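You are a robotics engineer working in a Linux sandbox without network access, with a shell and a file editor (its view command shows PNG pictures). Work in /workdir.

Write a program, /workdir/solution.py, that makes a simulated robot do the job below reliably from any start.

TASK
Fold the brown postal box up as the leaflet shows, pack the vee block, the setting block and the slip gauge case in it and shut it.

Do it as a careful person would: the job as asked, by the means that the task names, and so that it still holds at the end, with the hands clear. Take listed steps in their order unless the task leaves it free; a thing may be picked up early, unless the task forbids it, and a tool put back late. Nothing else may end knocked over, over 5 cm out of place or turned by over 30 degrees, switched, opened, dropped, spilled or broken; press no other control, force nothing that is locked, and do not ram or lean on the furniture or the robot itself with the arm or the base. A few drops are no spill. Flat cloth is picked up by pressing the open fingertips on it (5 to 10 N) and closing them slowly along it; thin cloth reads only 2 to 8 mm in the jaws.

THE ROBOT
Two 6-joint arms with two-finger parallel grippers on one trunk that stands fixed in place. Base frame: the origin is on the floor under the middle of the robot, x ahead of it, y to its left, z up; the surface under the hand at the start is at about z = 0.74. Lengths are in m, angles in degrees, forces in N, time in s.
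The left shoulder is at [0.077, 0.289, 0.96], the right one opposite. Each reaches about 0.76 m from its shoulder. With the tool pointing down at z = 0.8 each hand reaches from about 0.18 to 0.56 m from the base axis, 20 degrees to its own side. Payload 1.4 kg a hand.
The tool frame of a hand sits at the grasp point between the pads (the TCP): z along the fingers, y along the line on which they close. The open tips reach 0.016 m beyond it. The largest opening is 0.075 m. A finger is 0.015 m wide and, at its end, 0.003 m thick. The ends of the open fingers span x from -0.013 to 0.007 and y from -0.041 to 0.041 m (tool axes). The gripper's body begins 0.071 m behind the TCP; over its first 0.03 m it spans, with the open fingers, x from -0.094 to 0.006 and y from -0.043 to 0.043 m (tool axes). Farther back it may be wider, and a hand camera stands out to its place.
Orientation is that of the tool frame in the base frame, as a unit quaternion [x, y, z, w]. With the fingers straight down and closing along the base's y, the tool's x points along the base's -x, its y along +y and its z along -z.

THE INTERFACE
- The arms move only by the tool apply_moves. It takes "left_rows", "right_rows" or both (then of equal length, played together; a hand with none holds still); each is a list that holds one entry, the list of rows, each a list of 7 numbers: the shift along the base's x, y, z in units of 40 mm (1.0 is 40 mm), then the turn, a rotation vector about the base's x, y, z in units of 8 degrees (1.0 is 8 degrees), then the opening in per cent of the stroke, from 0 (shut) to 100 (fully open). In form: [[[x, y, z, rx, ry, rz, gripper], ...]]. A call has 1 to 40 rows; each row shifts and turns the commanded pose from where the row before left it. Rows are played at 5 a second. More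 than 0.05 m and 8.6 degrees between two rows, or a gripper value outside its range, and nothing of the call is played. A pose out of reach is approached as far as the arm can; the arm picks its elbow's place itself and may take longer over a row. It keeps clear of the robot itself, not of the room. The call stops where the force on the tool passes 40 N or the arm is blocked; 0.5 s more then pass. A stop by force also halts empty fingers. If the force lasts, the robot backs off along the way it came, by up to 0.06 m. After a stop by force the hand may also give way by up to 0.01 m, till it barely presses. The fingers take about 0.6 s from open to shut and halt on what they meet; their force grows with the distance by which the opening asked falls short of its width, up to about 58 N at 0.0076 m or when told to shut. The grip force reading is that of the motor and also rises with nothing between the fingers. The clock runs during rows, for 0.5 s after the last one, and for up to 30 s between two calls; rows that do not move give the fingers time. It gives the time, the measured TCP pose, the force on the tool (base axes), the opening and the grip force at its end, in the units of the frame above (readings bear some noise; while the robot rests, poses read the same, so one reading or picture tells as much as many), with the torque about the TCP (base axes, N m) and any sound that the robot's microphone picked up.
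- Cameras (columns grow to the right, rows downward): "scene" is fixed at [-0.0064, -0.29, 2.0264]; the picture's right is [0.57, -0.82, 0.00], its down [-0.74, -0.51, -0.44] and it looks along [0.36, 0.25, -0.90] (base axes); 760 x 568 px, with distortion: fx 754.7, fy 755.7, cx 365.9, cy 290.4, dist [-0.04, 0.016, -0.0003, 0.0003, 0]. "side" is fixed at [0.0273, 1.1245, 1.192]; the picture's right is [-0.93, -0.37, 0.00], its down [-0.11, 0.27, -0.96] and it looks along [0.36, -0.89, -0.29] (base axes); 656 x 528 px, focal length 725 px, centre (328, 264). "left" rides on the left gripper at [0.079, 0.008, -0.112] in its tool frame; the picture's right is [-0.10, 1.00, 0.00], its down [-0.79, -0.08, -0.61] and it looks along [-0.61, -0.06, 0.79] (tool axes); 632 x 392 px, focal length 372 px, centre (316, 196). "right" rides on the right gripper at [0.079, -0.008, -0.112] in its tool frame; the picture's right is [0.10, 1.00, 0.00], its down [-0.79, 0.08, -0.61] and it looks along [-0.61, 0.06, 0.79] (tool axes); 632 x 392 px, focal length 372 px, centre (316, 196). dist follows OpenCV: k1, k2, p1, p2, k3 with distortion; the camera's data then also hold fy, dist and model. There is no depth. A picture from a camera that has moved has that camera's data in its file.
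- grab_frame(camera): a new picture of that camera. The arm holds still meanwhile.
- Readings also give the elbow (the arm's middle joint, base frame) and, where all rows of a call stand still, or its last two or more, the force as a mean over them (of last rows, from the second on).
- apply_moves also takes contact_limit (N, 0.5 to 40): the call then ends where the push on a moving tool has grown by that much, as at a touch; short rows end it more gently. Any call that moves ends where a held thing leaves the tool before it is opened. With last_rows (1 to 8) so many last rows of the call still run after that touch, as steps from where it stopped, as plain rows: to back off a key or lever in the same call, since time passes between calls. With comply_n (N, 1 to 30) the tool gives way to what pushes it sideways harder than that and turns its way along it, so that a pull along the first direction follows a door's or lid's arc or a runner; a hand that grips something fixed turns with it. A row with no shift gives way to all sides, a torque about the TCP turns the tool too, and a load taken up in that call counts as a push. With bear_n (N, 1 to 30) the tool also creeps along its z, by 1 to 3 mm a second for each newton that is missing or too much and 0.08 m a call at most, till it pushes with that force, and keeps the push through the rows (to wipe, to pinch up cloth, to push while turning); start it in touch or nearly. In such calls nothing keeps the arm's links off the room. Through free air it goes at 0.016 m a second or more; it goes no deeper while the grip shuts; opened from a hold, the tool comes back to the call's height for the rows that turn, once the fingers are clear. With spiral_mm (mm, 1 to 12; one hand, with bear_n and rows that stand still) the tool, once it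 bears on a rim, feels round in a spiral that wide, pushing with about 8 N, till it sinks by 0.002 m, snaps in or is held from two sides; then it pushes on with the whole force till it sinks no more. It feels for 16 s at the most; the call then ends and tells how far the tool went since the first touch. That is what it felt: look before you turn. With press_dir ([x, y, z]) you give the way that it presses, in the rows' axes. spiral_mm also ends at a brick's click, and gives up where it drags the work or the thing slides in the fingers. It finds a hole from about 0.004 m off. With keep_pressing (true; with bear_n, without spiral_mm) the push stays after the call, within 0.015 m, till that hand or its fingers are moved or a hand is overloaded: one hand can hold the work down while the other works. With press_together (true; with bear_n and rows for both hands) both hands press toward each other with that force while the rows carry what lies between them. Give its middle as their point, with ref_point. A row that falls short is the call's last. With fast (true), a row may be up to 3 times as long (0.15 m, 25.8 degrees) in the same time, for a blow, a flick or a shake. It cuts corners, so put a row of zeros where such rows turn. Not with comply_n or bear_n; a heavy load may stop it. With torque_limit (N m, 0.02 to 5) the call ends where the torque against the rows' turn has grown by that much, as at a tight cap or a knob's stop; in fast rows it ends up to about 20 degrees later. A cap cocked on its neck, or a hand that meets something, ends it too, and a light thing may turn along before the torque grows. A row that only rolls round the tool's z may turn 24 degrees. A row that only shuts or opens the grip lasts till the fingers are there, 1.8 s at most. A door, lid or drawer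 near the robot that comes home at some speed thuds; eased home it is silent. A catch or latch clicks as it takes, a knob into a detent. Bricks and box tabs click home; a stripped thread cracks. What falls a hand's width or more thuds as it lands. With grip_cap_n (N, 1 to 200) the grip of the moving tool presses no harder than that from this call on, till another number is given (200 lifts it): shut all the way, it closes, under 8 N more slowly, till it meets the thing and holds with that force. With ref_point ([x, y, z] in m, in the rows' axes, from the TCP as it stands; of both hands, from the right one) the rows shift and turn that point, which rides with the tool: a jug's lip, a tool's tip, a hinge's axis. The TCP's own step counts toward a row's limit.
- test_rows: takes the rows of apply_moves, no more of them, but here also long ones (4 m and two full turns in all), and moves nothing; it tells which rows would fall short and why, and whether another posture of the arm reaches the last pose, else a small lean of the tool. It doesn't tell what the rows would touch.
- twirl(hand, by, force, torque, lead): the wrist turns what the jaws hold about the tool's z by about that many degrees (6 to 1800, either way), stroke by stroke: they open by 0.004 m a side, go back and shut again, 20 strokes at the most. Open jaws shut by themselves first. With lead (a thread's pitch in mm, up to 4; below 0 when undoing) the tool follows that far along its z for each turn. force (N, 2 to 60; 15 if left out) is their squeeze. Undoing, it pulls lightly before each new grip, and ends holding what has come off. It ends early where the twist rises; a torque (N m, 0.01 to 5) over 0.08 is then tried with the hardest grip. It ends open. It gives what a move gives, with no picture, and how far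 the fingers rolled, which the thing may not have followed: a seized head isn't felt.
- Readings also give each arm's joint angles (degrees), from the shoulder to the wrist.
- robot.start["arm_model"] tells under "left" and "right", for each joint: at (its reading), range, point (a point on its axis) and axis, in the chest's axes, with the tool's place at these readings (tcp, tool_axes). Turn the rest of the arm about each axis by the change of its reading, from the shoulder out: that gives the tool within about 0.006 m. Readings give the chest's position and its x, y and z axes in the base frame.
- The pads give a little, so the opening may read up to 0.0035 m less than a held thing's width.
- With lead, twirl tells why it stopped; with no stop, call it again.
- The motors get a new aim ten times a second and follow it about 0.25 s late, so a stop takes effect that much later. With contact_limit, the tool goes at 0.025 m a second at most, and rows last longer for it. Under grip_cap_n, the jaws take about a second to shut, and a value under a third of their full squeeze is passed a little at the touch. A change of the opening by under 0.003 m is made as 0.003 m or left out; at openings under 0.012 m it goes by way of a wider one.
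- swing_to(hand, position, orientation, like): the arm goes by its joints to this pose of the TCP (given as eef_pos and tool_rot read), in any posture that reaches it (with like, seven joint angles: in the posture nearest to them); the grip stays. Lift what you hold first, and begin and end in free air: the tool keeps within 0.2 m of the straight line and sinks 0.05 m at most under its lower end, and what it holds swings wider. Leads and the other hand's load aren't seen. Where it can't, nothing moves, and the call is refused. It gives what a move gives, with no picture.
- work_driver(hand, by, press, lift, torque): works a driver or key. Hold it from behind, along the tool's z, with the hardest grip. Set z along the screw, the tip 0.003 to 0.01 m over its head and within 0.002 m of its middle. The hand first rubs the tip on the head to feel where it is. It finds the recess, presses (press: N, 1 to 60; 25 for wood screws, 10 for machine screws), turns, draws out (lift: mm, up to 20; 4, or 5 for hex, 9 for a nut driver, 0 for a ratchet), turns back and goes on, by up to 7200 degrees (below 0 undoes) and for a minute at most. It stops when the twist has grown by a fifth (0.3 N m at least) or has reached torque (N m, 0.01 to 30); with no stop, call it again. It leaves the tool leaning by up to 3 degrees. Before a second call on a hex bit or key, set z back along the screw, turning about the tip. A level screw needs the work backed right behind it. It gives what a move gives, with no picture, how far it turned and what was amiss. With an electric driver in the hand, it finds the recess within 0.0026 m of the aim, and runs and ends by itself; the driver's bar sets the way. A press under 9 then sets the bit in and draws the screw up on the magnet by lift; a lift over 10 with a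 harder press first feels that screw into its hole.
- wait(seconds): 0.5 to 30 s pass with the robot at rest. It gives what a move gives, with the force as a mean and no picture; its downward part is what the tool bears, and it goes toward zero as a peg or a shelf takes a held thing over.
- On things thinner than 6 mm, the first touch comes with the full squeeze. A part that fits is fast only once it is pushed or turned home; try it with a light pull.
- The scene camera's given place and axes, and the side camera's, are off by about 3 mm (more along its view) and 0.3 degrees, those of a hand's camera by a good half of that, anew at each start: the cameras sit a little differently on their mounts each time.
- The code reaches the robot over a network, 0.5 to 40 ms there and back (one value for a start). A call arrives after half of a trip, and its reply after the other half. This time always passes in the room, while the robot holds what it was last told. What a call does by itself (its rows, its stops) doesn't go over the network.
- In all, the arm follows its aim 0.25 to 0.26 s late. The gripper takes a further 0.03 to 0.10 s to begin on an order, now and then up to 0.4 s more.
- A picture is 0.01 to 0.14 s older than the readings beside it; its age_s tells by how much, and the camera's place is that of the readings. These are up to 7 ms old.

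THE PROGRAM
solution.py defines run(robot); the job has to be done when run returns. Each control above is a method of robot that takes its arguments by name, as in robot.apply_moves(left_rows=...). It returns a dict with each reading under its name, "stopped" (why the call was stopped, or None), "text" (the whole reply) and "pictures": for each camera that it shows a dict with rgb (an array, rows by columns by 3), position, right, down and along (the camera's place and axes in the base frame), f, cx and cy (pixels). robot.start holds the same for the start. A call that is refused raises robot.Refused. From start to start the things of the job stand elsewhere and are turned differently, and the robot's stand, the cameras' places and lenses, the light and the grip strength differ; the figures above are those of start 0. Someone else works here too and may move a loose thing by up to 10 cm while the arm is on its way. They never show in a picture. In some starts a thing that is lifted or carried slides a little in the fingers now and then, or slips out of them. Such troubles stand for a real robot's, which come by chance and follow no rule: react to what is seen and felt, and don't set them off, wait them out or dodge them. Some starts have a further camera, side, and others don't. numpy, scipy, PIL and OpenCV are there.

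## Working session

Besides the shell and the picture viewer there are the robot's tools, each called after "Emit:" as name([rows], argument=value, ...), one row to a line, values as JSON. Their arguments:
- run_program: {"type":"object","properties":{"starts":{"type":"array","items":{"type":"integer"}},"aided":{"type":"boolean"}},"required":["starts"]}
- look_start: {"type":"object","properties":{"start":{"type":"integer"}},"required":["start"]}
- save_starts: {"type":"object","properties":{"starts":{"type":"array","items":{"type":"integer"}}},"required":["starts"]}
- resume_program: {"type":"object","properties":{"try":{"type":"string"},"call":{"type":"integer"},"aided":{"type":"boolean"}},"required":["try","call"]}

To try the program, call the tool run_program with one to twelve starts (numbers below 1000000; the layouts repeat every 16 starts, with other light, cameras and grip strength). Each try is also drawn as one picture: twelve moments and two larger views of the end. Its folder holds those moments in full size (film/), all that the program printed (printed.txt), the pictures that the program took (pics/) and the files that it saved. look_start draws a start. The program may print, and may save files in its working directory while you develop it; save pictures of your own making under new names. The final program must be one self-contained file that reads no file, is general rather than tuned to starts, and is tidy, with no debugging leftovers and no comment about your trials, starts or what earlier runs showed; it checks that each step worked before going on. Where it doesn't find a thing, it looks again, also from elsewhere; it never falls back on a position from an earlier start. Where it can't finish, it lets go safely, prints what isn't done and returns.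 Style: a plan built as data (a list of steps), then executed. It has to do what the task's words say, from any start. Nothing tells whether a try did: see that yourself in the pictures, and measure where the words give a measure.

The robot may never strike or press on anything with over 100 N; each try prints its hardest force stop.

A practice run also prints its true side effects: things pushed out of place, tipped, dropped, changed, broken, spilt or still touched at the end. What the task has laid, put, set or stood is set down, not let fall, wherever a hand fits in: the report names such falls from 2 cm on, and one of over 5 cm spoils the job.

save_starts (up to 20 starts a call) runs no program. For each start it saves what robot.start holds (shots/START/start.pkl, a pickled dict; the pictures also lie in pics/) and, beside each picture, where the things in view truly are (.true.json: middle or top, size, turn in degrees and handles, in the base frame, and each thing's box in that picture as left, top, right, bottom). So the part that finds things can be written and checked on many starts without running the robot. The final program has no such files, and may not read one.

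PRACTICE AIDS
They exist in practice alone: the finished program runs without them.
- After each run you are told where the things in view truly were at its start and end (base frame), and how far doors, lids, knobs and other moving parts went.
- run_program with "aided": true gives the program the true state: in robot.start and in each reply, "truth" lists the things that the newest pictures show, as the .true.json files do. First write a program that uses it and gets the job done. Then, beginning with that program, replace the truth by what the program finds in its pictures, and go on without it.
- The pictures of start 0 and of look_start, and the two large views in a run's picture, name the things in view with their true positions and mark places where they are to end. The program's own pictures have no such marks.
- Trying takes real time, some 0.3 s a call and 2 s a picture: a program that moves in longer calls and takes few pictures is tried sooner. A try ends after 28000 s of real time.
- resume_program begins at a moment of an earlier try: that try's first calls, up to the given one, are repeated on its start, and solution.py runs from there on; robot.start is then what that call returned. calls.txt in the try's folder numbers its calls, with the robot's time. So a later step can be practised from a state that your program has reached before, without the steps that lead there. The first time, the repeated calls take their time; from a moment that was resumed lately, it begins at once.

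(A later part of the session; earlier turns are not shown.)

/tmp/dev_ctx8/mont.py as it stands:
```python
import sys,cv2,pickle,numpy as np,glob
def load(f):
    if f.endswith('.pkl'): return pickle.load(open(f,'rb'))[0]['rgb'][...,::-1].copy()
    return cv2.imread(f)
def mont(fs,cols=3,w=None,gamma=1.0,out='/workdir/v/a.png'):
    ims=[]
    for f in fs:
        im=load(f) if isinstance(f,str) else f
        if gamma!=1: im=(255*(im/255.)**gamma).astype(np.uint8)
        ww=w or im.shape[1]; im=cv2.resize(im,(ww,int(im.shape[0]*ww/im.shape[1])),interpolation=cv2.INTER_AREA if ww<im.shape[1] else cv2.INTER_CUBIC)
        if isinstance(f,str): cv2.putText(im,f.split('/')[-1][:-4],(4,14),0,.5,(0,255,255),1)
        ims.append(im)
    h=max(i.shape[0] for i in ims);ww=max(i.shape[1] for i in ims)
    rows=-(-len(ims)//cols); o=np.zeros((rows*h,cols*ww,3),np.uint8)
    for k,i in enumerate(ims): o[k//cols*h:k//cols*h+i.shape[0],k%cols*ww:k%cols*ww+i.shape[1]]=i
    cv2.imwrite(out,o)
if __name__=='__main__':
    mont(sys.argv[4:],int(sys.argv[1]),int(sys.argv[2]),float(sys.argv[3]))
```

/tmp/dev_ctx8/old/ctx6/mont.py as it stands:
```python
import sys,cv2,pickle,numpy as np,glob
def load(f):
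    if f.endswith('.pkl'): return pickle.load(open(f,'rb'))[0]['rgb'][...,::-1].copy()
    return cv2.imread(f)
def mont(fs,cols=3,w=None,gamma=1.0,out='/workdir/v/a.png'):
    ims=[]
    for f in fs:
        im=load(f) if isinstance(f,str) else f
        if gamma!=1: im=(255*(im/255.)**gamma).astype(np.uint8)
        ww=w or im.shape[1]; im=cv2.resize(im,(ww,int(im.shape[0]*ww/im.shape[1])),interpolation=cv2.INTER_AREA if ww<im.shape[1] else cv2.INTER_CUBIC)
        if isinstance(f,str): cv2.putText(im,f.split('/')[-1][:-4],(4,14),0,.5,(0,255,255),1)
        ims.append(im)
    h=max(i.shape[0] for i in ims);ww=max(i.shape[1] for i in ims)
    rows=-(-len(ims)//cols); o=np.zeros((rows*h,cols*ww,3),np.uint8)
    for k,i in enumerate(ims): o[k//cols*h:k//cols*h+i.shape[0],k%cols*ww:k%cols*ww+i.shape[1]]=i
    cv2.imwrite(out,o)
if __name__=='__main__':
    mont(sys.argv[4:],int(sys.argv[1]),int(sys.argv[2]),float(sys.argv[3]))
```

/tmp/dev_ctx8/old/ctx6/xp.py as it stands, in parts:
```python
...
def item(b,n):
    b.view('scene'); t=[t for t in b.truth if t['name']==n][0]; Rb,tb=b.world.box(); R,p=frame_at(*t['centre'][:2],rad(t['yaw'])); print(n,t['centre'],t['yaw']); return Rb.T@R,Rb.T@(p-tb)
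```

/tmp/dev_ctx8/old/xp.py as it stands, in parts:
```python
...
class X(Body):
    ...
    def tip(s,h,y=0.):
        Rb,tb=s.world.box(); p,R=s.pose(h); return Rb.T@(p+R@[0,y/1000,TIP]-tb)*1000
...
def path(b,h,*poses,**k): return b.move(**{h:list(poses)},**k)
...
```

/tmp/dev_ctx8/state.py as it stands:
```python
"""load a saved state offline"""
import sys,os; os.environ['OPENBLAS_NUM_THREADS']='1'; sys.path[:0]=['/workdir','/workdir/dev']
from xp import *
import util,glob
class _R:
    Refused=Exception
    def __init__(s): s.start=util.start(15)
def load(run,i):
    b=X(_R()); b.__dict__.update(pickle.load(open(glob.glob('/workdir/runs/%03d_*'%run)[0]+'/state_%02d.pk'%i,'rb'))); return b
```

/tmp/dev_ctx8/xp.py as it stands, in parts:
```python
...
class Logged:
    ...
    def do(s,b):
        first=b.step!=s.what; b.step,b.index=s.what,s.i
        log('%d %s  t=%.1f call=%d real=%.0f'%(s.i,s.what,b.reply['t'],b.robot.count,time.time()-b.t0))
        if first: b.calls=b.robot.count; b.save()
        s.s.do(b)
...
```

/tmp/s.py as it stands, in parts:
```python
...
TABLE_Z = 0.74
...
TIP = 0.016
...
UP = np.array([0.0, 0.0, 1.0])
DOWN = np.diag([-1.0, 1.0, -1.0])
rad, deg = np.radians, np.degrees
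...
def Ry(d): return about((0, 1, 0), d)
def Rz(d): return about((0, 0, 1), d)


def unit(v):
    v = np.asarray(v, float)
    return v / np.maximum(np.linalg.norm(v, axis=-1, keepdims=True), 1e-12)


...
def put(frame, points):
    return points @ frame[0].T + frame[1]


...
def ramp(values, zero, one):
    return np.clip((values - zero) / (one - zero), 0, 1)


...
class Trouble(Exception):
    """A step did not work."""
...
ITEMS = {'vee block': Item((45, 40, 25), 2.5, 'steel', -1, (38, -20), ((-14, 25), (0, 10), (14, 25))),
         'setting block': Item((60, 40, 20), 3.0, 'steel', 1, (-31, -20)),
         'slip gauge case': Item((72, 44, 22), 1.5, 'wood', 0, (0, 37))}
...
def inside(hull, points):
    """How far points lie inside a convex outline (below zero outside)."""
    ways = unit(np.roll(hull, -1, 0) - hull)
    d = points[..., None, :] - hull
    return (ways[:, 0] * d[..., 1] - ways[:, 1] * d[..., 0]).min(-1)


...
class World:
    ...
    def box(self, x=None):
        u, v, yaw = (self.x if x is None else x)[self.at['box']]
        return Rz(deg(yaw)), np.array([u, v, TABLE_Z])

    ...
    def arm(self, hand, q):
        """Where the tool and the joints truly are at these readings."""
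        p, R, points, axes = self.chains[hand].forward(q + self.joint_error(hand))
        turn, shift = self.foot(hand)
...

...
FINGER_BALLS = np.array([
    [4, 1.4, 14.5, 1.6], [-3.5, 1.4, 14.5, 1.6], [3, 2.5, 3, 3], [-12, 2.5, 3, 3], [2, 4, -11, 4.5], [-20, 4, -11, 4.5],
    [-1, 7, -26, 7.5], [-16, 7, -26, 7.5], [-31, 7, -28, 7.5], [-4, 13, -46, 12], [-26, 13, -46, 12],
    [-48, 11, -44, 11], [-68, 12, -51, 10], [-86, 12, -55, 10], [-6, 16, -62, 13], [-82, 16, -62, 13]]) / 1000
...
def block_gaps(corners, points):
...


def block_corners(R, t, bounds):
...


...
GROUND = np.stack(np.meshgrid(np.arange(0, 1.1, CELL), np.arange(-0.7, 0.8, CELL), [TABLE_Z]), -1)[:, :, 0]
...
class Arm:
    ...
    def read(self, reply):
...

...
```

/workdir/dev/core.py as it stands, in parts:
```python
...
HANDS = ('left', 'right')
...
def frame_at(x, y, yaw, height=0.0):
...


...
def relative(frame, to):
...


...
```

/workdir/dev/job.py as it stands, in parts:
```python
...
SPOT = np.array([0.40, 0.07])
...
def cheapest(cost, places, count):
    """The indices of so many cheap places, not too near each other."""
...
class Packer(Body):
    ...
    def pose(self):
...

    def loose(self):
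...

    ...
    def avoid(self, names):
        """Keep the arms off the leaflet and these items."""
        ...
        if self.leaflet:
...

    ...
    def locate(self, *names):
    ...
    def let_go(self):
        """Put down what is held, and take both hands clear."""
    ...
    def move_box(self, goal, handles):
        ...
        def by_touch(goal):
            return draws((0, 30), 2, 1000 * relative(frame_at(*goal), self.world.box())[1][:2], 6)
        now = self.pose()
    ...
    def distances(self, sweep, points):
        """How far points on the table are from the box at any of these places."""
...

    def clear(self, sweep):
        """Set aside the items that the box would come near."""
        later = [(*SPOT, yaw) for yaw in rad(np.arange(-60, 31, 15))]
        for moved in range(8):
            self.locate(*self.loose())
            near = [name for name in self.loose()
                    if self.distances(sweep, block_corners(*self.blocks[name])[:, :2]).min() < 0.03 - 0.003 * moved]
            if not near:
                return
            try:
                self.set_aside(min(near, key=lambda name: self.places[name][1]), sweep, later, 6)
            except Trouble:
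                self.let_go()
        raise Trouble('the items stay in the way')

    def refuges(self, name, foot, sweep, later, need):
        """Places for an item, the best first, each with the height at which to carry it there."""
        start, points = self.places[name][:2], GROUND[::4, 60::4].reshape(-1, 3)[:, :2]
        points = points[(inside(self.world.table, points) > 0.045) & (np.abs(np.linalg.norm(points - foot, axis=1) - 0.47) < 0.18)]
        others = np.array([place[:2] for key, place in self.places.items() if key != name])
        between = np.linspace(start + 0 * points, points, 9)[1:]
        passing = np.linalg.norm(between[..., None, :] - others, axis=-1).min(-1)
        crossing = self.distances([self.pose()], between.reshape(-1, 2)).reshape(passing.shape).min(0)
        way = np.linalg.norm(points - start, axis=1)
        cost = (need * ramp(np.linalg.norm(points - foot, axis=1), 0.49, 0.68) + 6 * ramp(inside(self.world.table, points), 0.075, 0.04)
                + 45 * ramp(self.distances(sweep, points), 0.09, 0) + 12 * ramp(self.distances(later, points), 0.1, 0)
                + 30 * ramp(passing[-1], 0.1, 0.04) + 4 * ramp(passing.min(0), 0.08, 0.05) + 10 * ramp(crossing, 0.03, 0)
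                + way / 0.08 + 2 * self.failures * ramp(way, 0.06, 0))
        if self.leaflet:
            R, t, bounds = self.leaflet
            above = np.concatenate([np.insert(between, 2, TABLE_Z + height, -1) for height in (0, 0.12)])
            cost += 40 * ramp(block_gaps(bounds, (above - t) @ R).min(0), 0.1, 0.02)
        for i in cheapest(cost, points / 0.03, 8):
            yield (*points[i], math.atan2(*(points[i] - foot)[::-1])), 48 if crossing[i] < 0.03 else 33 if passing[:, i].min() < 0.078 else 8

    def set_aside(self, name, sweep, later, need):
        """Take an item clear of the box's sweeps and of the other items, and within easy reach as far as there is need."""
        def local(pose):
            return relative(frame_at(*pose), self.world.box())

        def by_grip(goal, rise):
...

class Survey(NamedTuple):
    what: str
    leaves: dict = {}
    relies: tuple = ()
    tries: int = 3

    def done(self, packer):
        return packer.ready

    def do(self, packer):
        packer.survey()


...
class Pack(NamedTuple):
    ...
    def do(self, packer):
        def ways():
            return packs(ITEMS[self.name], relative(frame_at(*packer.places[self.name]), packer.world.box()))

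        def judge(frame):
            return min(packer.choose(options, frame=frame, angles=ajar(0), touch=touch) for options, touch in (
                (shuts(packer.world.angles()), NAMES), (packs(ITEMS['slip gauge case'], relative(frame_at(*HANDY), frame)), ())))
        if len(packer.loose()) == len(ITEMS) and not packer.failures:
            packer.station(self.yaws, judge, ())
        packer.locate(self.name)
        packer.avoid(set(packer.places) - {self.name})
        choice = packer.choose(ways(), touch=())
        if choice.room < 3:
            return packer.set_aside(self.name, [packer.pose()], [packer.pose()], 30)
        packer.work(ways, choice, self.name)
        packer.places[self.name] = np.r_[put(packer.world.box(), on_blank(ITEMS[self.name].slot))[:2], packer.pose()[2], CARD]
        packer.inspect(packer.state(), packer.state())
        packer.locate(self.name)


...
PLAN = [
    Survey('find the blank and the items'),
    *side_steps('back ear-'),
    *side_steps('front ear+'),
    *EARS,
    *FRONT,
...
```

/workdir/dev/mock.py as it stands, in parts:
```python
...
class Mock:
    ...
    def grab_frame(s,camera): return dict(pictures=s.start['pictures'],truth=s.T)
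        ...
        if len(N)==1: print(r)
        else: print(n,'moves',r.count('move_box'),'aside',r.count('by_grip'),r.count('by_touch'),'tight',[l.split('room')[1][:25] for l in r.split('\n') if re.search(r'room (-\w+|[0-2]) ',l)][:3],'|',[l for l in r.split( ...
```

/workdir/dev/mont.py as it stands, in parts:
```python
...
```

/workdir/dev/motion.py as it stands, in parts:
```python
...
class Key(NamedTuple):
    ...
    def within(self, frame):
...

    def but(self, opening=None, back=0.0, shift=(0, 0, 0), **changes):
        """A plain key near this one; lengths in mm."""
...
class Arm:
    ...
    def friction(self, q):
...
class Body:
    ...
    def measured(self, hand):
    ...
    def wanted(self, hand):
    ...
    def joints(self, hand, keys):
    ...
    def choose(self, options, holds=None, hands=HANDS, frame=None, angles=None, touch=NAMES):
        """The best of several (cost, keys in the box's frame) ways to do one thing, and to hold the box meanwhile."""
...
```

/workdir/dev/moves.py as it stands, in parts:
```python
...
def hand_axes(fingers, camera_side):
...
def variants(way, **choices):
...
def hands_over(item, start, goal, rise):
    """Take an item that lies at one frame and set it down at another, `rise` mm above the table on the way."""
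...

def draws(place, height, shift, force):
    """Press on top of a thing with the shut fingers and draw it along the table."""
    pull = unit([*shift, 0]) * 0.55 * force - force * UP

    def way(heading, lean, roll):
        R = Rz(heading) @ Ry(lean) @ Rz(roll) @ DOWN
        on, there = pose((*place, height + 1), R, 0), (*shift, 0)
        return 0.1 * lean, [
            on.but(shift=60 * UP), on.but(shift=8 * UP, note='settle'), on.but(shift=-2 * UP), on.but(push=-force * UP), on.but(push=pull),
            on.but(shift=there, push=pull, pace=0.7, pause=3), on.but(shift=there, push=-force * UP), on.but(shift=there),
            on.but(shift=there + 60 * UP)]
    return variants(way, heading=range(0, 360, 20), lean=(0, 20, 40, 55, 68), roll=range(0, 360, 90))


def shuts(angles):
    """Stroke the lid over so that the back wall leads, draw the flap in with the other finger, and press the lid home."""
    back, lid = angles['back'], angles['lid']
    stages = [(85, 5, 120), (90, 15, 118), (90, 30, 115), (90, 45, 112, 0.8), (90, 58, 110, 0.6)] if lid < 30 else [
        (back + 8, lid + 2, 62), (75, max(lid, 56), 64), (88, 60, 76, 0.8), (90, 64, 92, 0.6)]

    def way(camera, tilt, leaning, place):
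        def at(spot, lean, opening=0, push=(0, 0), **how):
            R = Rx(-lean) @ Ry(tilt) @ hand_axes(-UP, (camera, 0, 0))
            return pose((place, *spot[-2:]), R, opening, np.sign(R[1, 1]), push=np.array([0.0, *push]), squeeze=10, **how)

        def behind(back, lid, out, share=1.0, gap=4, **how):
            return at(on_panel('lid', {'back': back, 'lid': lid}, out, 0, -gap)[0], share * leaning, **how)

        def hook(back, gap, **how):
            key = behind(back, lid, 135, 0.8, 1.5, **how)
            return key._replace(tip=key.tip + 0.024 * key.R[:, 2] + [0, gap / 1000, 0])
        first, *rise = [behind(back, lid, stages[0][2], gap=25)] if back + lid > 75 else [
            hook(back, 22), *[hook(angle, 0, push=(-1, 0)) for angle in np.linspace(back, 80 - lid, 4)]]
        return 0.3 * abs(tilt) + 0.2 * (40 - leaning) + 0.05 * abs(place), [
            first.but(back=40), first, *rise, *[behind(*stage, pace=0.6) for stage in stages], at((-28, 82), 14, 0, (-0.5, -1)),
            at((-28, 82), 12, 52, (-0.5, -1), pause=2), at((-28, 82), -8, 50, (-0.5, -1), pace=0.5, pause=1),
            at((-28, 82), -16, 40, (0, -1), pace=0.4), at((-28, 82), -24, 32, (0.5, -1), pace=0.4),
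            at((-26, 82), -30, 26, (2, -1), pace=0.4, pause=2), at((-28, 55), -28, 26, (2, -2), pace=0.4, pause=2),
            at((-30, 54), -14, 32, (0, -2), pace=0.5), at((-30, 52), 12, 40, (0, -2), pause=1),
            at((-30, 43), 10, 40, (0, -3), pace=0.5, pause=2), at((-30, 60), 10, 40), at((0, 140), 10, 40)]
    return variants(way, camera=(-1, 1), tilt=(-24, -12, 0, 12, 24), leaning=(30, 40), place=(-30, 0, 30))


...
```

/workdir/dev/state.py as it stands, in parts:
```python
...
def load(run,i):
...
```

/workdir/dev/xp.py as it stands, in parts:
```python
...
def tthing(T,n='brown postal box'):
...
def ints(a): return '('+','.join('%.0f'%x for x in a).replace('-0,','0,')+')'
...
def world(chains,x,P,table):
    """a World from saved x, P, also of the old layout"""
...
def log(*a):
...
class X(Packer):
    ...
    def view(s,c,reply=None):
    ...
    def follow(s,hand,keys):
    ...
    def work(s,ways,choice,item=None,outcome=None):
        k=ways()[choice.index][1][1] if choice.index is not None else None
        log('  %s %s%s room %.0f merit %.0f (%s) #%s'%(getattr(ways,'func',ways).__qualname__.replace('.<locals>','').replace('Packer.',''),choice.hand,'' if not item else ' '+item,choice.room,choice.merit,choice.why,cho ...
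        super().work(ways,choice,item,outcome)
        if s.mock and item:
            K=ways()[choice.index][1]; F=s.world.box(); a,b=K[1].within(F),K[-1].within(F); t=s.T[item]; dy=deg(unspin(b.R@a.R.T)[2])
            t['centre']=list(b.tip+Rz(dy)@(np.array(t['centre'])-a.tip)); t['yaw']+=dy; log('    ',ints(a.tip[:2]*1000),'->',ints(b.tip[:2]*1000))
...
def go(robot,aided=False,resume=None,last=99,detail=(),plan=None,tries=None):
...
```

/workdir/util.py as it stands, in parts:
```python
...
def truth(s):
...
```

```bash
cd /workdir && cat > solution.py <<'E'
import sys; sys.path[:0]=['/workdir/dev','/workdir']
from xp import *
def run(robot):
    b=go(robot,resume=('100_start4',27),last=26)
    h='left'; arm=b.arms[h]
    def show(t): log(t,'tip',ints(1000*b.measured(h).tip),ints(deg(arm.q)),'lag',np.round(deg(arm.goal+arm.lag*arm.friction(arm.goal)-arm.q),1),'F',ints(b.reply[h+'_ft_force']),b.reply['t'])
    try: PLAN[27].do(b)
    except Trouble as e: log(b.reply['text'])
    show('after')
    for c in ('left','right','scene','side'):
        try: cv2.imwrite(f'p_{c}.png',robot.grab_frame(camera=c)['pictures'][c]['rgb'][...,::-1])
        except Exception: pass
    for i in range(8):
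        try: b.follow(h,[b.wanted(h).but(shift=6*UP)])
        except Trouble as e: pass
        show(i)
E
```

```text
(no output)
```

Emit:
resume_program(try="100_start4", call=433)

```text
start 4: the program ran to its end; ended at 1005 s after 22 calls; force stops 2, the hardest at 51 N; side effects: green bench is still touched; picture: runs/103_start4/film.png
truly, at the start (base frame, m): brown postal box middle [0.377, 0.148, 0.741], turned -55.0 degrees; vee block middle [0.652, -0.135, 0.752], turned -51.0 degrees; brown postal box inside top [0.378, 0.149, 0.743], turned -55.0 degrees; setting block middle [0.594, -0.062, 0.75], turned -152.0 degrees; slip gauge case middle [0.717, -0.023, 0.751], turned 67.0 degrees; brown postal box left front ear middle [0.244, 0.177, 0.741], turned to 0.0 degrees (shut 90.0, open 0.0); brown postal box left side middle [0.319, 0.23, 0.741], turned to 0.0 degrees (shut 90.0, open 0.0); brown postal box front wall middle [0.303, 0.096, 0.741], turned to -0.0 degrees (shut 90.0, open 0.0); brown postal box wall top middle [0.284, 0.083, 0.741], turned to 0.0 degrees (shut 90.0, open 0.0); brown postal box inner wall middle [0.266, 0.07, 0.741], turned to 0.0 degrees (shut 90.0, open 0.0); brown postal box left back ear middle [0.393, 0.282, 0.741], turned to 0.0 degrees (shut 90.0, open 0.0); brown postal box back wall middle [0.451, 0.2, 0.741], turned to -0.0 degrees (shut 90.0, open 0.0); brown postal box right front ear middle [0.36, 0.013, 0.741], turned to 0.0 degrees (shut 90.0, open 0.0); brown postal box right side middle [0.435, 0.066, 0.741], turned to 0.0 degrees (shut 90.0, open 0.0); brown postal box right back ear middle [0.508, 0.118, 0.741], turned to 0.0 degrees (shut 90.0, open 0.0); brown postal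 box left lid wing middle [0.471, 0.326, 0.741], turned to 0.0 degrees (shut 90.0, open 0.0)
truly, at the end (base frame, m): brown postal box middle [0.449, 0.085, 0.741], turned -13.0 degrees; vee block middle [0.484, 0.059, 0.755], turned -101.0 degrees; brown postal box inside top [0.449, 0.087, 0.743], turned -13.0 degrees; setting block middle [0.41, 0.068, 0.753], turned 167.0 degrees; slip gauge case middle [0.696, -0.039, 0.751], turned 65.0 degrees; brown postal box right side middle [0.528, 0.067, 0.761], turned to 89.8 degrees (shut 90.0, open 0.0); brown postal box front wall middle [0.432, 0.015, 0.761], turned to 89.2 degrees (shut 90.0, open 0.0); brown postal box inner wall middle [0.434, 0.022, 0.761], turned to 89.3 degrees (shut 90.0, open 0.0); brown postal box wall top middle [0.433, 0.019, 0.779], turned to 89.7 degrees (shut 90.0, open 0.0); brown postal box right back ear middle [0.523, 0.14, 0.76], turned to 84.0 degrees (shut 90.0, open 0.0); brown postal box back wall middle [0.469, 0.171, 0.752], turned to 33.5 degrees (shut 90.0, open 0.0); brown postal box right lid wing middle [0.558, 0.217, 0.812], turned to 93.2 degrees (shut 90.0, open 0.0); arbor leaflet middle [0.776, -0.016, 0.523], turned -47.0 degrees; brown postal box left side middle [0.369, 0.104, 0.761], turned to 90.0 degrees (shut 90.0, open 0.0); brown postal box left back ear middle [0.407, 0.167, 0.76], turned to 85.6 degrees (shut 90.0, open 0.0); brown postal box lid middle [0.485, 0.24, 0.799], turned to 0.1 degrees (shut 90.0, open 0.0)
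truly, parts that move: brown postal box left front ear turns from 90 (shut) to 0 (open) degrees: 0 at the start, 0 to 0 on the way, 0 at the end; brown postal box left side turns from 90 (shut) to 0 (open) degrees: 0 at the start, 0 to 90 on the way, 90 at the end; brown postal box front wall turns from 90 (shut) to 0 (open) degrees: -0 at the start, -0 to 89.2 on the way, 89.2 at the end; brown postal box wall top turns from 90 (shut) to 0 (open) degrees: 0 at the start, 0 to 89.7 on the way, 89.7 at the end; brown postal box inner wall turns from 90 (shut) to 0 (open) degrees: 0 at the start, 0 to 89.3 on the way, 89.3 at the end; brown postal box left back ear turns from 90 (shut) to 0 (open) degrees: 0 at the start, 0 to 85.6 on the way, 85.6 at the end; brown postal box back wall turns from 90 (shut) to 0 (open) degrees: -0 at the start, -0 to 33.5 on the way, 33.5 at the end; brown postal box right front ear turns from 90 (shut) to 0 (open) degrees: 0 at the start, 0 to 0 on the way, 0 at the end
left: []
```

```bash
cd /workdir && cut -c1-160 runs/103*/log.txt | grep -v '^right\|^chest'; python3 - <<'E'
import sys,glob,cv2; sys.path[:0]=['/workdir/dev','/workdir']
from mont import mont
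mont([cv2.resize(cv2.imread(f),(632,420)) for f in sorted(glob.glob('runs/103*/p_*.png'))],2)
E
```

```text
LEFT [] t=983 real=0
  set_aside.by_touch left slip gauge case room 25 merit 110 (joints) #173 (441,94,-13)
    sight v157 corr (9,-6,-4)
  TEXT stopped in row 18 (left hand): the force on the tool passed its limit at 51 N (the readings are from after the stop); the commanded pose is now the measu
t: 999.0
left_eef_pos: [0.6306, -0.0737, 0.7725]
left_tool_rot: [0.78, 0.426, 0.146, 0.434]
left_ft_force: [-2.2, 6.6, 1.5]
left_wrist_torque: [-0.84, 1.08, -0.65]
left_gripper_width: 0.0
left_finger_force: 0.1
left_joint angles: [35.4, 70.7, 0.0, 63.7, -8.7, 84.0, -84.3]
left_elbow: [0.2791, 0.1438, 1.0471]
left joints allow a turn about the tool's z of: [30.0, -210.0]
stops so far: 2, the hardest at 56 N
stopped in row 18 (left hand): the force on the tool passed its limit at 51 N (the readings are from after the stop); the commanded pose is now the measured one
after tip (638,-65,745) (35,71,64,-9,84,-84) lag [0. 0. 0. 0. 0. 0.] F (-2,7,2) 999.0
0 tip (639,-65,747) (35,71,63,-8,83,-84) lag [ 0.2 -2.5  1.5  0.8  0.6 -0.5] F (11,-2,-3) 999.9
1 tip (639,-65,747) (35,71,63,-8,83,-84) lag [ 0.2 -3.2  1.7  1.5  0.5 -0.6] F (11,-2,-4) 1000.6
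2 tip (639,-65,748) (35,70,63,-8,83,-84) lag [ 0.1 -4.   1.9  2.   0.5 -0.8] F (14,-5,-7) 1001.4
3 tip (639,-65,748) (35,70,63,-8,83,-84) lag [ 0.1 -4.7  2.1  2.5  0.6 -0.8] F (17,-6,-10) 1002.1
4 tip (640,-65,749) (35,70,63,-8,83,-83) lag [ 0.2 -5.4  2.2  3.   0.6 -1. ] F (23,-10,-13) 1002.9
5 tip (640,-65,750) (35,70,63,-8,83,-83) lag [ 0.2 -6.1  2.2  3.7  0.8 -1.1] F (23,-10,-15) 1003.7
6 tip (640,-65,750) (35,70,63,-8,83,-83) lag [ 0.2 -6.7  2.3  4.3  0.9 -1.3] F (26,-13,-16) 1004.4
  TEXT stopped in row 1 (left hand): the force on the tool passed its limit at 40 N (the readings are from after the stop); the commanded pose is now the measur
7 tip (640,-64,747) (34,70,64,-9,80,-81) lag [0. 0. 0. 0. 0. 0.] F (3,2,-2) 1005.4
```

View /workdir/v/a.png

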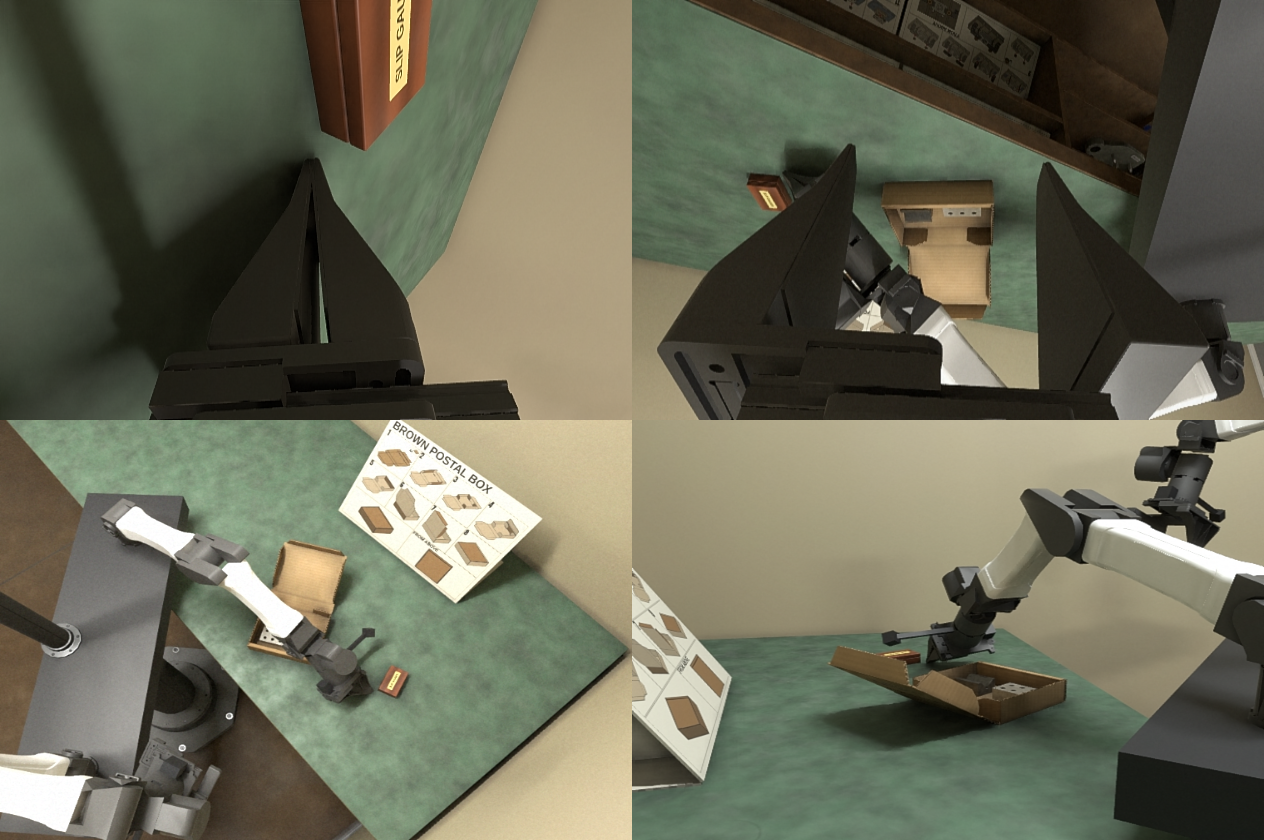

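```bash
cd /workdir
cat > /tmp/far.py <<'E'
import sys; sys.path[:0]=['/workdir/dev','/workdir']
from state import *
b=load((100,4),27); b.blocks={}; b.world.table=np.array([[0,-1],[2,-1],[2,1],[0,1.]])
b.world.x[:3]=[.2,.9,0]
def opts(place,skews,tilts):
    def way(lean,turn,skew,tilt,camera):
        R=Rz(turn+skew)@Rx(tilt)@Ry(camera*lean)@hand_axes(-UP,(camera,0,0))
        low=pose((8*R[0,2],8*R[1,2],4+6*np.hypot(*R[:2,2])+.5*abs(tilt)),R,75)
        F=relative(frame_at(*place),b.world.box())
        return .1*abs(skew)+.3*abs(tilt),[k.within(F) for k in (low.but(shift=28*UP),low)]
    return variants(way,lean=(10,20,30,35,40,45),turn=(0,180),skew=skews,tilt=tilts,camera=(-1,1))+variants(way,lean=(-10,-20,-30,-35,-40,-45),turn=(0,180),skew=skews,tilt=tilts,camera=(1,))
for sk,ti in (((0,),(0,)),((-30,-15,0,15,30),(0,)),((-30,-15,0,15,30),(-15,0,15))):
  print(sk,ti)
  for x,y in ((.62,0),(.66,0),(.69,0),(.72,0),(.70,-.3),(.74,-.3)):
    print(x,y,''.join('#' if b.choose(opts((x,y,rad(w)),sk,ti),touch=()).room>2 else '.' for w in range(-90,90,6)))
E
python3 /tmp/far.py; python3 - <<'E'
import sys; sys.path[:0]=['/workdir/dev','/workdir']
from util import *
for n,k in ((2,'slip gauge case'),(4,'slip gauge case'),(5,'slip gauge case'),(10,'vee block'),(15,'slip gauge case'),(15,'setting block'),(8,'setting block'),(14,'vee block')): t=truth(n)[k]; print(n,k,t['centre'],t['yaw'])
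E
```

```text
(0,) (0,)
0.62 0 ...########################...
0.66 0 ........######....####........
0.69 0 ..............................
0.72 0 ..............................
0.7 -0.3 .........#############........
0.74 -0.3 ..............................
(-30, -15, 0, 15, 30) (0,)
0.62 0 ##############################
0.66 0 ...########################...
0.69 0 ..............................
0.72 0 ..............................
0.7 -0.3 ....#######################...
0.74 -0.3 ..............................
(-30, -15, 0, 15, 30) (-15, 0, 15)
0.62 0 ##############################
0.66 0 ##############################
0.69 0 ..............................
0.72 0 ..............................
0.7 -0.3 ##############################
0.74 -0.3 ......#..#.#..#.#.##.#.##.....
2 slip gauge case [0.718, -0.002, 0.751] 96.0
4 slip gauge case [0.717, -0.023, 0.751] 67.0
5 slip gauge case [0.68, 0.029, 0.751] -40.0
10 vee block [0.722, 0.026, 0.752] 140.0
15 slip gauge case [0.664, -0.053, 0.751] 60.0
15 setting block [0.703, -0.279, 0.75] 60.0
8 setting block [0.628, 0.003, 0.75] -154.0
14 vee block [0.65, -0.035, 0.752] -4.0
```

```bash
cd /workdir && python3 - <<'E'
import re
def sub(f,a,b,n=1):
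    s=open(f).read(); assert s.count(a)>=1,(f,a); open(f,'w').write(s.replace(a,b) if n==0 else s.replace(a,b,n))
def between(f,a,b,new):
    s=open(f).read(); i=s.index(a); j=s.index(b,i); open(f,'w').write(s[:i]+new+s[j:])
open('dev/ed.py','w').write('''def sub(f,a,b,n=1):
    f='/workdir/dev/%s.py'%f; s=open(f).read(); assert s.count(a)>=1,(f,a); open(f,'w').write(s.replace(a,b) if n==0 else s.replace(a,b,n))
def between(f,a,b,new):
    f='/workdir/dev/%s.py'%f; s=open(f).read(); i=s.index(a); j=s.index(b,i); open(f,'w').write(s[:i]+new+s[j:])
''')
J='dev/job.py'; M='dev/moves.py'
between(J,"    def clear(self, sweep):","class Survey",'''    def clear(self, sweep):
        """Set aside the items that the box would come near."""
        later = [(*SPOT, yaw) for yaw in rad(np.arange(-60, 31, 15))]

        def gap(name, poses):
            return self.distances(poses, block_corners(*self.blocks[name])[:, :2]).min()
        for moved in range(8):
            self.locate(*self.loose())
            near = [name for name in self.loose() if gap(name, sweep[2:]) < min(0.03 - 0.003 * moved, gap(name, sweep[:1]))]
            if not near:
                return
            try:
                self.set_aside(min(near, key=lambda name: self.places[name][1]), sweep, later, 9)
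            except Trouble:
                self.let_go()
        raise Trouble('the items stay in the way')

    def burdens(self, name, points, feet, sweep, later, need):
        """How badly places suit an item, and at what height it has to be carried to each."""
        start = self.places[name][:2]
        others = np.array([place[:2] for key, place in self.places.items() if key != name])
        between = np.linspace(start + 0 * points, points, 9)[1:]
        passing = np.linalg.norm(between[..., None, :] - others, axis=-1).min(-1)
        crossing = self.distances([self.pose()], between.reshape(-1, 2)).reshape(passing.shape).min(0)
        way, reach, edge = np.linalg.norm(points - start, axis=1), cdist(points, feet).min(1), inside(self.world.table, points)
        cost = (need * ramp(reach, 0.49, 0.78) + 99 * ramp(reach, 0.66, 0.8) + 6 * ramp(edge, 0.075, 0.04) + 99 * (edge < 0.045)
                + 45 * ramp(self.distances(sweep, points), 0.09, 0) + 12 * ramp(self.distances(later, points), 0.1, 0)
                + 30 * ramp(passing[-1], 0.1, 0.04) + 4 * ramp(passing.min(0), 0.08, 0.05) + 10 * ramp(crossing, 0.03, 0)
                + way / 0.08 + 2 * self.failures * ramp(way, 0.06, 0))
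        if self.leaflet:
            R, t, bounds = self.leaflet
            above = np.concatenate([np.insert(between, 2, TABLE_Z + height, -1) for height in (0, 0.12)])
            cost += 40 * ramp(block_gaps(bounds, (above - t) @ R).min(0), 0.1, 0.02)
        return cost, np.select([crossing < 0.03, passing.min(0) < 0.078], [48, 33], 8)

    def shifts(self, name, *wishes):
        """Ways to get an item to a better place, the best first: to carry it, or else to push it."""
        def local(pose):
            return relative(frame_at(*pose), self.world.box())

        def by_grip(goal, rise):
            return hands_over(ITEMS[name], local(self.places[name]), local(goal), rise)

        def by_push(turn, stroke):
            return nudges(ITEMS[name], local(self.places[name]), turn, stroke)
        place, grid = self.places[name], GROUND[::4, 60::4].reshape(-1, 3)[:, :2]
        feet = sorted((arm.chain.foot[:2] for arm in self.arms.values()), key=partial(math.dist, place[:2] - [0, 0.1]))
        for foot in feet:
            points = grid[np.abs(np.linalg.norm(grid - foot, axis=1) - 0.47) < 0.18]
            cost, rise = self.burdens(name, points, [foot], *wishes)
            for i in cheapest(cost, points / 0.03, 8):
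                yield partial(by_grip, (*points[i], math.atan2(*(points[i] - foot)[::-1])), rise[i])
        pushes = [(0, 0), *product(range(0, 360, 90), (30, 55, 80, 110))]
        points = put(frame_at(*place), np.array([Rz(turn)[:, 0] * stroke / 1000 for turn, stroke in pushes]))[:, :2]
        cost, rise = self.burdens(name, points, feet, *wishes)
        yield from (partial(by_push, *pushes[i]) for i in cost.argsort() if cost[i] < cost[0] and rise[i] < 40)

    def set_aside(self, name, sweep, later, need):
        """Get an item clear of the box's sweeps and of the other items, and within easy reach as far as there is need."""
        self.avoid(set(self.places) - {name})
        for ways in self.shifts(name, sweep, later, need):
            choice = self.choose(ways(), touch=())
            if choice.room >= 3:
                return self.work(ways, choice, name)
        raise Trouble(f'the {name} is out of reach')


''')
sub(J,"[packer.pose()], [packer.pose()], 30)","[packer.pose()], [packer.pose()], 45)")
sub(J,"return draws((0, 30), 2, 1000 * relative(frame_at(*goal), self.world.box())[1][:2], 6)","return draws(1000 * relative(frame_at(*goal), self.world.box())[1])")
between(M,"def draws(","def shuts(",'''def nudges(item, start, turn, stroke):
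    """Push an item along the table with the shut fingers, in a direction so far turned from its length."""
    frame, face = (start[0] @ Rz(turn), start[1]), item.size[turn // 90 % 2] / 2

    def way(heading, lean, roll):
        R = Rz(heading) @ Ry(lean) @ Rz(roll) @ DOWN
        balls = 1000 * ((FINGER_BALLS[:, :3] * [1, np.sign(R[0, 1]), 1] - TIP * UP) @ R.T + FINGER_BALLS[:, 3:] * [1, 0, -1])
        lead = max(map(tuple, balls[balls[:, 2] < item.size[2] - 8]))
        on = pose((-face - lead[0], -lead[1], 8), R, 0)
        return 0.1 * lean + 0.1 * lead[0], [key.within(frame) for key in (
            pose(item.size[2] * UP, R, 0).but(back=70, shift=15 * R[:, 0] + 25 * UP),
            on.but(shift=(-9, 0, 35)), on.but(shift=(-10, 0, 10), note='settle'), on.but(shift=(-10, 0, 0)),
            on.but(shift=(stroke, 0, 0), pace=0.7, pause=1), on.but(shift=(stroke - 8, 0, 8)), on.but(back=30, shift=(stroke - 8, 0, 45)))]
    return variants(way, heading=range(0, 360, 15), lean=(0, 20, 35, 48, 56), roll=range(0, 360, 90))


def draws(shift):
    """Press on the blank with the shut fingers and draw it along the table."""
    pull = 3.3 * unit(shift) - 6 * UP

    def way(heading, lean, roll):
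        on = pose((0, 30, 3), Rz(heading) @ Ry(lean) @ Rz(roll) @ DOWN, 0)
        return 0.1 * lean, [
            on.but(shift=60 * UP), on.but(shift=8 * UP, note='settle'), on.but(shift=-2 * UP), on.but(push=-6 * UP), on.but(push=pull),
            on.but(shift=shift, push=pull, pace=0.7, pause=3), on.but(shift=shift, push=-6 * UP), on.but(shift=shift),
            on.but(shift=shift + 60 * UP)]
    return variants(way, heading=range(0, 360, 20), lean=(0, 20, 40), roll=range(0, 360, 90))


''')
E
cat > solution.py <<'E'
import sys; sys.path[:0]=['/workdir/dev','/workdir']
from xp import *
def run(robot): go(robot,resume=('100_start4',27),last=27)
E
python3 - <<'E'
import sys; sys.path[:0]=['/workdir/dev']
from ed import *
sub('xp',"""        if s.mock and item:
""","""        if item and not s.mock and 'by_' in str(ways): s.view('scene'); log('    ',ways.args if 'push' in str(ways) else '',ints(s.places[item][:3]*[1000,1000,57.3]),'->',ints(tthing(s.truth,item)*[1000,1000,57.3]) if s.T else '')
        if s.mock and item and 'push' in str(ways):
            t=s.T[item]; t['centre']=list(np.array(t['centre'])+Rz(deg(s.places[item][2])+ways.args[0])[:,0]*ways.args[1]/1000); log('    ',ways.args,ints(np.array(t['centre'])*1000))
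        elif s.mock and item:
""")
sub('mock',"r.count('by_touch')","r.count('by_push')")
E
```

```text
(no output)
```

Emit:
resume_program(try="100_start4", call=433, aided=true)

```text
start 4: the program ran to its end; ended at 1132 s after 92 calls; force stops 0; side effects: none; picture: runs/104_start4/film.png
truly, at the start (base frame, m): brown postal box middle [0.377, 0.148, 0.741], turned -55.0 degrees; vee block middle [0.652, -0.135, 0.752], turned -51.0 degrees; brown postal box inside top [0.378, 0.149, 0.743], turned -55.0 degrees; setting block middle [0.594, -0.062, 0.75], turned -152.0 degrees; slip gauge case middle [0.717, -0.023, 0.751], turned 67.0 degrees; brown postal box left front ear middle [0.244, 0.177, 0.741], turned to 0.0 degrees (shut 90.0, open 0.0); brown postal box left side middle [0.319, 0.23, 0.741], turned to 0.0 degrees (shut 90.0, open 0.0); brown postal box front wall middle [0.303, 0.096, 0.741], turned to -0.0 degrees (shut 90.0, open 0.0); brown postal box wall top middle [0.284, 0.083, 0.741], turned to 0.0 degrees (shut 90.0, open 0.0); brown postal box inner wall middle [0.266, 0.07, 0.741], turned to 0.0 degrees (shut 90.0, open 0.0); brown postal box left back ear middle [0.393, 0.282, 0.741], turned to 0.0 degrees (shut 90.0, open 0.0); brown postal box back wall middle [0.451, 0.2, 0.741], turned to -0.0 degrees (shut 90.0, open 0.0); brown postal box right front ear middle [0.36, 0.013, 0.741], turned to 0.0 degrees (shut 90.0, open 0.0); brown postal box right side middle [0.435, 0.066, 0.741], turned to 0.0 degrees (shut 90.0, open 0.0); brown postal box right back ear middle [0.508, 0.118, 0.741], turned to 0.0 degrees (shut 90.0, open 0.0); brown postal box left lid wing middle [0.471, 0.326, 0.741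], turned to 0.0 degrees (shut 90.0, open 0.0)
truly, at the end (base frame, m): brown postal box middle [0.449, 0.085, 0.741], turned -13.0 degrees; vee block middle [0.484, 0.059, 0.755], turned -101.0 degrees; brown postal box inside top [0.449, 0.087, 0.743], turned -13.0 degrees; setting block middle [0.41, 0.068, 0.753], turned 167.0 degrees; slip gauge case middle [0.717, -0.023, 0.751], turned 67.0 degrees; brown postal box left lid wing middle [0.409, 0.252, 0.812], turned to 89.2 degrees (shut 90.0, open 0.0); brown postal box lid flap middle [0.497, 0.291, 0.85], turned to 66.3 degrees (shut 90.0, open 0.0); brown postal box lid middle [0.485, 0.24, 0.799], turned to 0.1 degrees (shut 90.0, open 0.0); brown postal box left back ear middle [0.407, 0.167, 0.76], turned to 85.6 degrees (shut 90.0, open 0.0); brown postal box right lid wing middle [0.558, 0.217, 0.812], turned to 93.2 degrees (shut 90.0, open 0.0); brown postal box back wall middle [0.469, 0.171, 0.752], turned to 33.5 degrees (shut 90.0, open 0.0); brown postal box left side middle [0.369, 0.104, 0.761], turned to 90.0 degrees (shut 90.0, open 0.0); brown postal box right back ear middle [0.523, 0.14, 0.76], turned to 84.0 degrees (shut 90.0, open 0.0); brown postal box wall top middle [0.433, 0.019, 0.779], turned to 89.7 degrees (shut 90.0, open 0.0); brown postal box front wall middle [0.432, 0.015, 0.761], turned to 89.2 degrees (shut 90.0, open 0.0); brown postal box inner wall middle [0.434, 0.022, 0.761], turned to 89.3 degrees (shut 90.0, open 0.0)
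truly, parts that move: brown postal box left front ear turns from 90 (shut) to 0 (open) degrees: 0 at the start, 0 to 0 on the way, 0 at the end; brown postal box left side turns from 90 (shut) to 0 (open) degrees: 0 at the start, 0 to 90 on the way, 90 at the end; brown postal box front wall turns from 90 (shut) to 0 (open) degrees: -0 at the start, -0 to 89.2 on the way, 89.2 at the end; brown postal box wall top turns from 90 (shut) to 0 (open) degrees: 0 at the start, 0 to 89.7 on the way, 89.7 at the end; brown postal box inner wall turns from 90 (shut) to 0 (open) degrees: 0 at the start, 0 to 89.3 on the way, 89.3 at the end; brown postal box left back ear turns from 90 (shut) to 0 (open) degrees: 0 at the start, 0 to 85.6 on the way, 85.6 at the end; brown postal box back wall turns from 90 (shut) to 0 (open) degrees: -0 at the start, -0 to 33.5 on the way, 33.5 at the end; brown postal box right front ear turns from 90 (shut) to 0 (open) degrees: 0 at the start, 0 to 0 on the way, 0 at the end
left: ['pack the slip gauge case']
```

```bash
cd /workdir && cut -c1-160 runs/104*/log.txt
```

```text
27 pack the slip gauge case  t=983.1 call=433 real=0
  shifts.by_push left slip gauge case room 8 merit 102 (joints) #359 (441,94,-13)
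    sight v157 corr (2,-1,-4)
pack the slip gauge case: out of reach of the left hand
    => i158 box(-1,0,-0) peak 8
27 pack the slip gauge case  t=1000.4 call=446 real=18
  shifts.by_push left slip gauge case room 11 merit 105 (joints) #359 (440,95,-13)
    sight v162 corr (5,2,-5)
pack the slip gauge case: out of reach of the left hand
    => i163 box(0,0,-0) peak 9
27 pack the slip gauge case  t=1015.1 call=455 real=33
  shifts.by_push left slip gauge case room 11 merit 102 (joints) #359 (440,94,-13)
    sight v167 corr (7,0,-3)
pack the slip gauge case: out of reach of the left hand
    => i168 box(0,0,-0) peak 9
27 pack the slip gauge case  t=1029.9 call=464 real=47
  shifts.by_push left slip gauge case room 10 merit 103 (joints) #359 (440,94,-13)
    sight v172 corr (3,1,-4)
pack the slip gauge case: out of reach of the left hand
    => i173 box(0,0,0) peak 9
27 pack the slip gauge case  t=1044.9 call=473 real=62
  shifts.by_push left slip gauge case room 3 merit 92 (joints) #359 (440,94,-13)
    sight v177 corr (9,3,-1)
pack the slip gauge case: out of reach of the left hand
    => i178 box(0,0,-0) peak 8
27 pack the slip gauge case  t=1059.0 call=481 real=77
  shifts.by_push left slip gauge case room 11 merit 102 (joints) #359 (440,94,-13)
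    sight v182 corr (6,-1,-3)
pack the slip gauge case: out of reach of the left hand
    => i183 box(0,0,0) peak 8
27 pack the slip gauge case  t=1073.8 call=490 real=92
  shifts.by_push left slip gauge case room 10 merit 98 (joints) #359 (440,94,-13)
    sight v187 corr (8,2,-3)
pack the slip gauge case: out of reach of the left hand
    => i188 box(0,0,0) peak 8
27 pack the slip gauge case  t=1088.0 call=498 real=106
  shifts.by_push left slip gauge case room 9 merit 98 (joints) #359 (440,94,-13)
    sight v192 corr (6,-2,-2)
pack the slip gauge case: out of reach of the left hand
    => i193 box(0,0,0) peak 9
27 pack the slip gauge case  t=1102.7 call=507 real=121
  shifts.by_push left slip gauge case room 9 merit 102 (joints) #359 (440,94,-13)
    sight v197 corr (5,1,-3)
pack the slip gauge case: out of reach of the left hand
    => i198 box(0,0,-0) peak 9
27 pack the slip gauge case  t=1117.5 call=516 real=136
  shifts.by_push left slip gauge case room 11 merit 104 (joints) #359 (440,94,-13)
    sight v202 corr (7,1,-3)
pack the slip gauge case: out of reach of the left hand
    => i203 box(0,0,0) peak 8
LEFT ['pack the slip gauge case'] t=1132 real=149
```

```bash
cd /workdir && cat > /tmp/far2.py <<'E'
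import sys; sys.path[:0]=['/workdir/dev','/workdir']
from state import *
b=load((100,4),27); n='slip gauge case'; b.avoid(set(b.places)-{n})
print(deg(b.arms['left'].chain.limits).T, b.arms['left'].chain.foot*1000)
for w in b.shifts(n,[b.pose()],[b.pose()],45):
    if 'push' in str(w):
      for h in HANDS:
        o=w(); c=b.choose(o,touch=(),hands=[h]); K=[k.within(b.world.box()) for k in o[c.index][1]]; q,m=b.joints(h,K)
        print(w.args,h,'%.0f'%c.room,c.index//20*15,c.index%20//4,c.index%4,c.why,ints(m),ints(deg(q[:,2])),ints([1000*math.dist(k.tip[:2],b.arms[h].chain.foot[:2]) for k in K]))
E
python3 /tmp/far2.py; grep -n "class Chain" -A62 dev/core.py | tail -42
```

```text
[[-148.  -88.    2.  -88.    2. -118.]
 [ 173.  118.  175.   88.  178.  118.]] [ 60. 300.   0.]
(90, 110) left -73 345 3 1 joints (22,-71,-72,-73,23,23,23) (67,13,13,13,72,68,78) (675,785,786,786,666,674,652)
(90, 110) right -53 15 3 1 joints (3,-52,-53,-53,3,3,2) (63,15,15,15,65,62,71) (673,756,757,757,671,676,657)
(180, 110) left 8 255 4 3 joints (33,14,12,10,8,11,30) (76,36,34,32,30,33,56) (664,721,721,721,735,733,709)
(180, 110) right -60 330 3 3 joints (10,-59,-60,-60,9,10,9) (70,15,15,15,61,58,69) (666,767,768,768,685,690,669)
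(90, 80) left -73 345 3 1 joints (22,-71,-72,-73,23,23,22) (67,13,13,13,56,52,65) (675,785,786,786,696,704,682)
(90, 80) right -53 15 3 1 joints (3,-52,-53,-53,5,5,4) (63,15,15,15,54,50,62) (673,756,757,757,691,697,678)
(180, 80) left 10 255 4 3 joints (33,14,12,10,12,13,32) (76,36,34,32,34,35,57) (664,721,721,721,730,728,704)
(180, 80) right -60 330 3 3 joints (10,-59,-60,-60,11,12,11) (70,15,15,15,48,44,59) (666,767,768,768,705,710,689)
(90, 55) left -73 345 3 1 joints (22,-71,-72,-73,15,5,22) (67,13,13,13,37,27,50) (675,785,786,786,721,729,707)
(90, 55) right -53 15 3 1 joints (3,-52,-53,-53,6,6,6) (63,15,15,15,40,35,52) (673,756,757,757,709,715,695)
(180, 55) left 10 255 4 3 joints (33,14,12,10,13,14,33) (76,36,34,32,35,36,57) (664,721,721,721,726,725,701)
(180, 55) right -60 330 3 3 joints (10,-59,-60,-60,9,-4,12) (70,15,15,15,31,18,48) (666,767,768,768,722,728,706)
(90, 30) left -73 345 3 1 joints (22,-71,-72,-73,-33,-41,-0) (67,13,13,13,13,13,22) (675,785,786,786,746,754,732)
(90, 30) right -53 15 3 1 joints (3,-52,-53,-53,-25,-30,7) (63,15,15,15,15,15,37) (673,756,757,757,727,733,713)
(180, 30) left 10 255 4 3 joints (33,14,12,10,13,14,35) (76,36,34,32,35,36,57) (664,721,721,721,724,723,699)
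(180, 30) right -60 330 3 3 joints (10,-59,-60,-60,-32,-37,8) (70,15,15,15,15,15,30) (666,767,768,768,739,745,724)
123-        self.shoulder = flat(self.points[1])
124-        self.links = np.diff([flat(p) for p in (*self.points[1:4], wrist)])
125-        self.azimuth0 = np.arctan2(out[1], out[0])
126-        self.bend0 = np.arcsin(self.R0[:, 2] @ side)
127-        along = unit(self.R0[:, 2] - side * (self.R0[:, 2] @ side))
128-        self.pitch0 = np.arctan2(along[2], along @ out)
129-        hinge = np.cross(along, side)
130-        self.roll0 = np.arctan2(hinge @ self.R0[:, 1], hinge @ self.R0[:, 0])
131-        self.signs = np.sign([self.axes[0, 2], -1, -self.axes[2] @ side, -self.axes[3] @ side,
132-                              self.axes[4] @ hinge, -self.axes[5] @ self.R0[:, 2]])
133-
134-    def forward(self, q):
135-        """Tool place and axes, and each joint's point and axis, for rows of joint angles."""
136-        q = np.asarray(q, float)
137-        R = np.broadcast_to(np.eye(3), q.shape[:-1] + (3, 3))
138-        t = np.zeros(q.shape[:-1] + (3,))
139-        points, axes = [], []
140-        for i in range(6):
141-            points.append(R @ self.points[i] + t)
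142-            axes.append(R @ self.axes[i])
143-            d = (q[..., i] - self.q0[i])[..., None, None]
144-            R = R @ (np.eye(3) + np.sin(d) * self.K[i] + (1 - np.cos(d)) * self.KK[i])
145-            t = points[-1] - R @ self.points[i]
146-        return R @ self.p0 + t, R @ self.R0, np.stack(points, -2), np.stack(axes, -2)
147-
148-    def inverse(self, p, R):
149-        """Elbow-up joint angles for rows of poses, and how far each lies beyond the arm's length."""
150-        wrist = p + R @ self.wrist
151-        azimuth = np.arctan2(wrist[..., 1] - self.foot[1], wrist[..., 0] - self.foot[0])
152-        out = np.stack([np.cos(azimuth), np.sin(azimuth), 0 * azimuth], -1)
153-        side = np.cross(UP, out)
154-        z = R[..., :, 2]
155-        lean = np.clip((z * side).sum(-1), -1, 1)
156-        along = unit(z - side * lean[..., None])
157-        pitch = wrap(np.arctan2(along[..., 2], (along * out).sum(-1)) - self.pitch0)
158-        hinge = np.cross(along, side)
159-        roll = np.arctan2((hinge * R[..., :, 1]).sum(-1), (hinge * R[..., :, 0]).sum(-1))
160-        span = (((wrist - self.foot) * out).sum(-1) + 1j * wrist[..., 2]
161-                - self.links[2] * np.exp(1j * pitch) - self.shoulder)
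162-        a, b = np.abs(self.links[:2])
163-        d = np.clip(np.abs(span), abs(a - b) + 1e-4, a + b - 1e-6)
164-        upper = np.angle(span) + np.arccos((a * a + d * d - b * b) / (2 * a * d))
```

```bash
cd /workdir && tail -6 dev/core.py; grep -n "inverse(" dev/*.py | grep -v "def "
```

```text
        fore = np.angle(span) - np.arccos((b * b + d * d - a * a) / (2 * b * d))
        upper, fore = wrap(upper - np.angle(self.links[0])), wrap(fore - np.angle(self.links[1]))
        change = np.stack([azimuth - self.azimuth0, upper, fore - upper, pitch - fore,
                           np.arcsin(lean) - self.bend0, roll - self.roll0], -1)
        middle = self.limits.mean(1)
        return middle + wrap(self.q0 + self.signs * change - middle), np.abs(span) - d
dev/mock.py:27:            q,_=s.ch[h].inverse(*s.pose[h]); j=np.zeros(7); j[s.ch[h].used]=deg(q)
dev/motion.py:123:        q, over = self.arms[hand].chain.inverse((tip - TIP * R[..., 2] - shift) @ turn, turn.T @ R)
```

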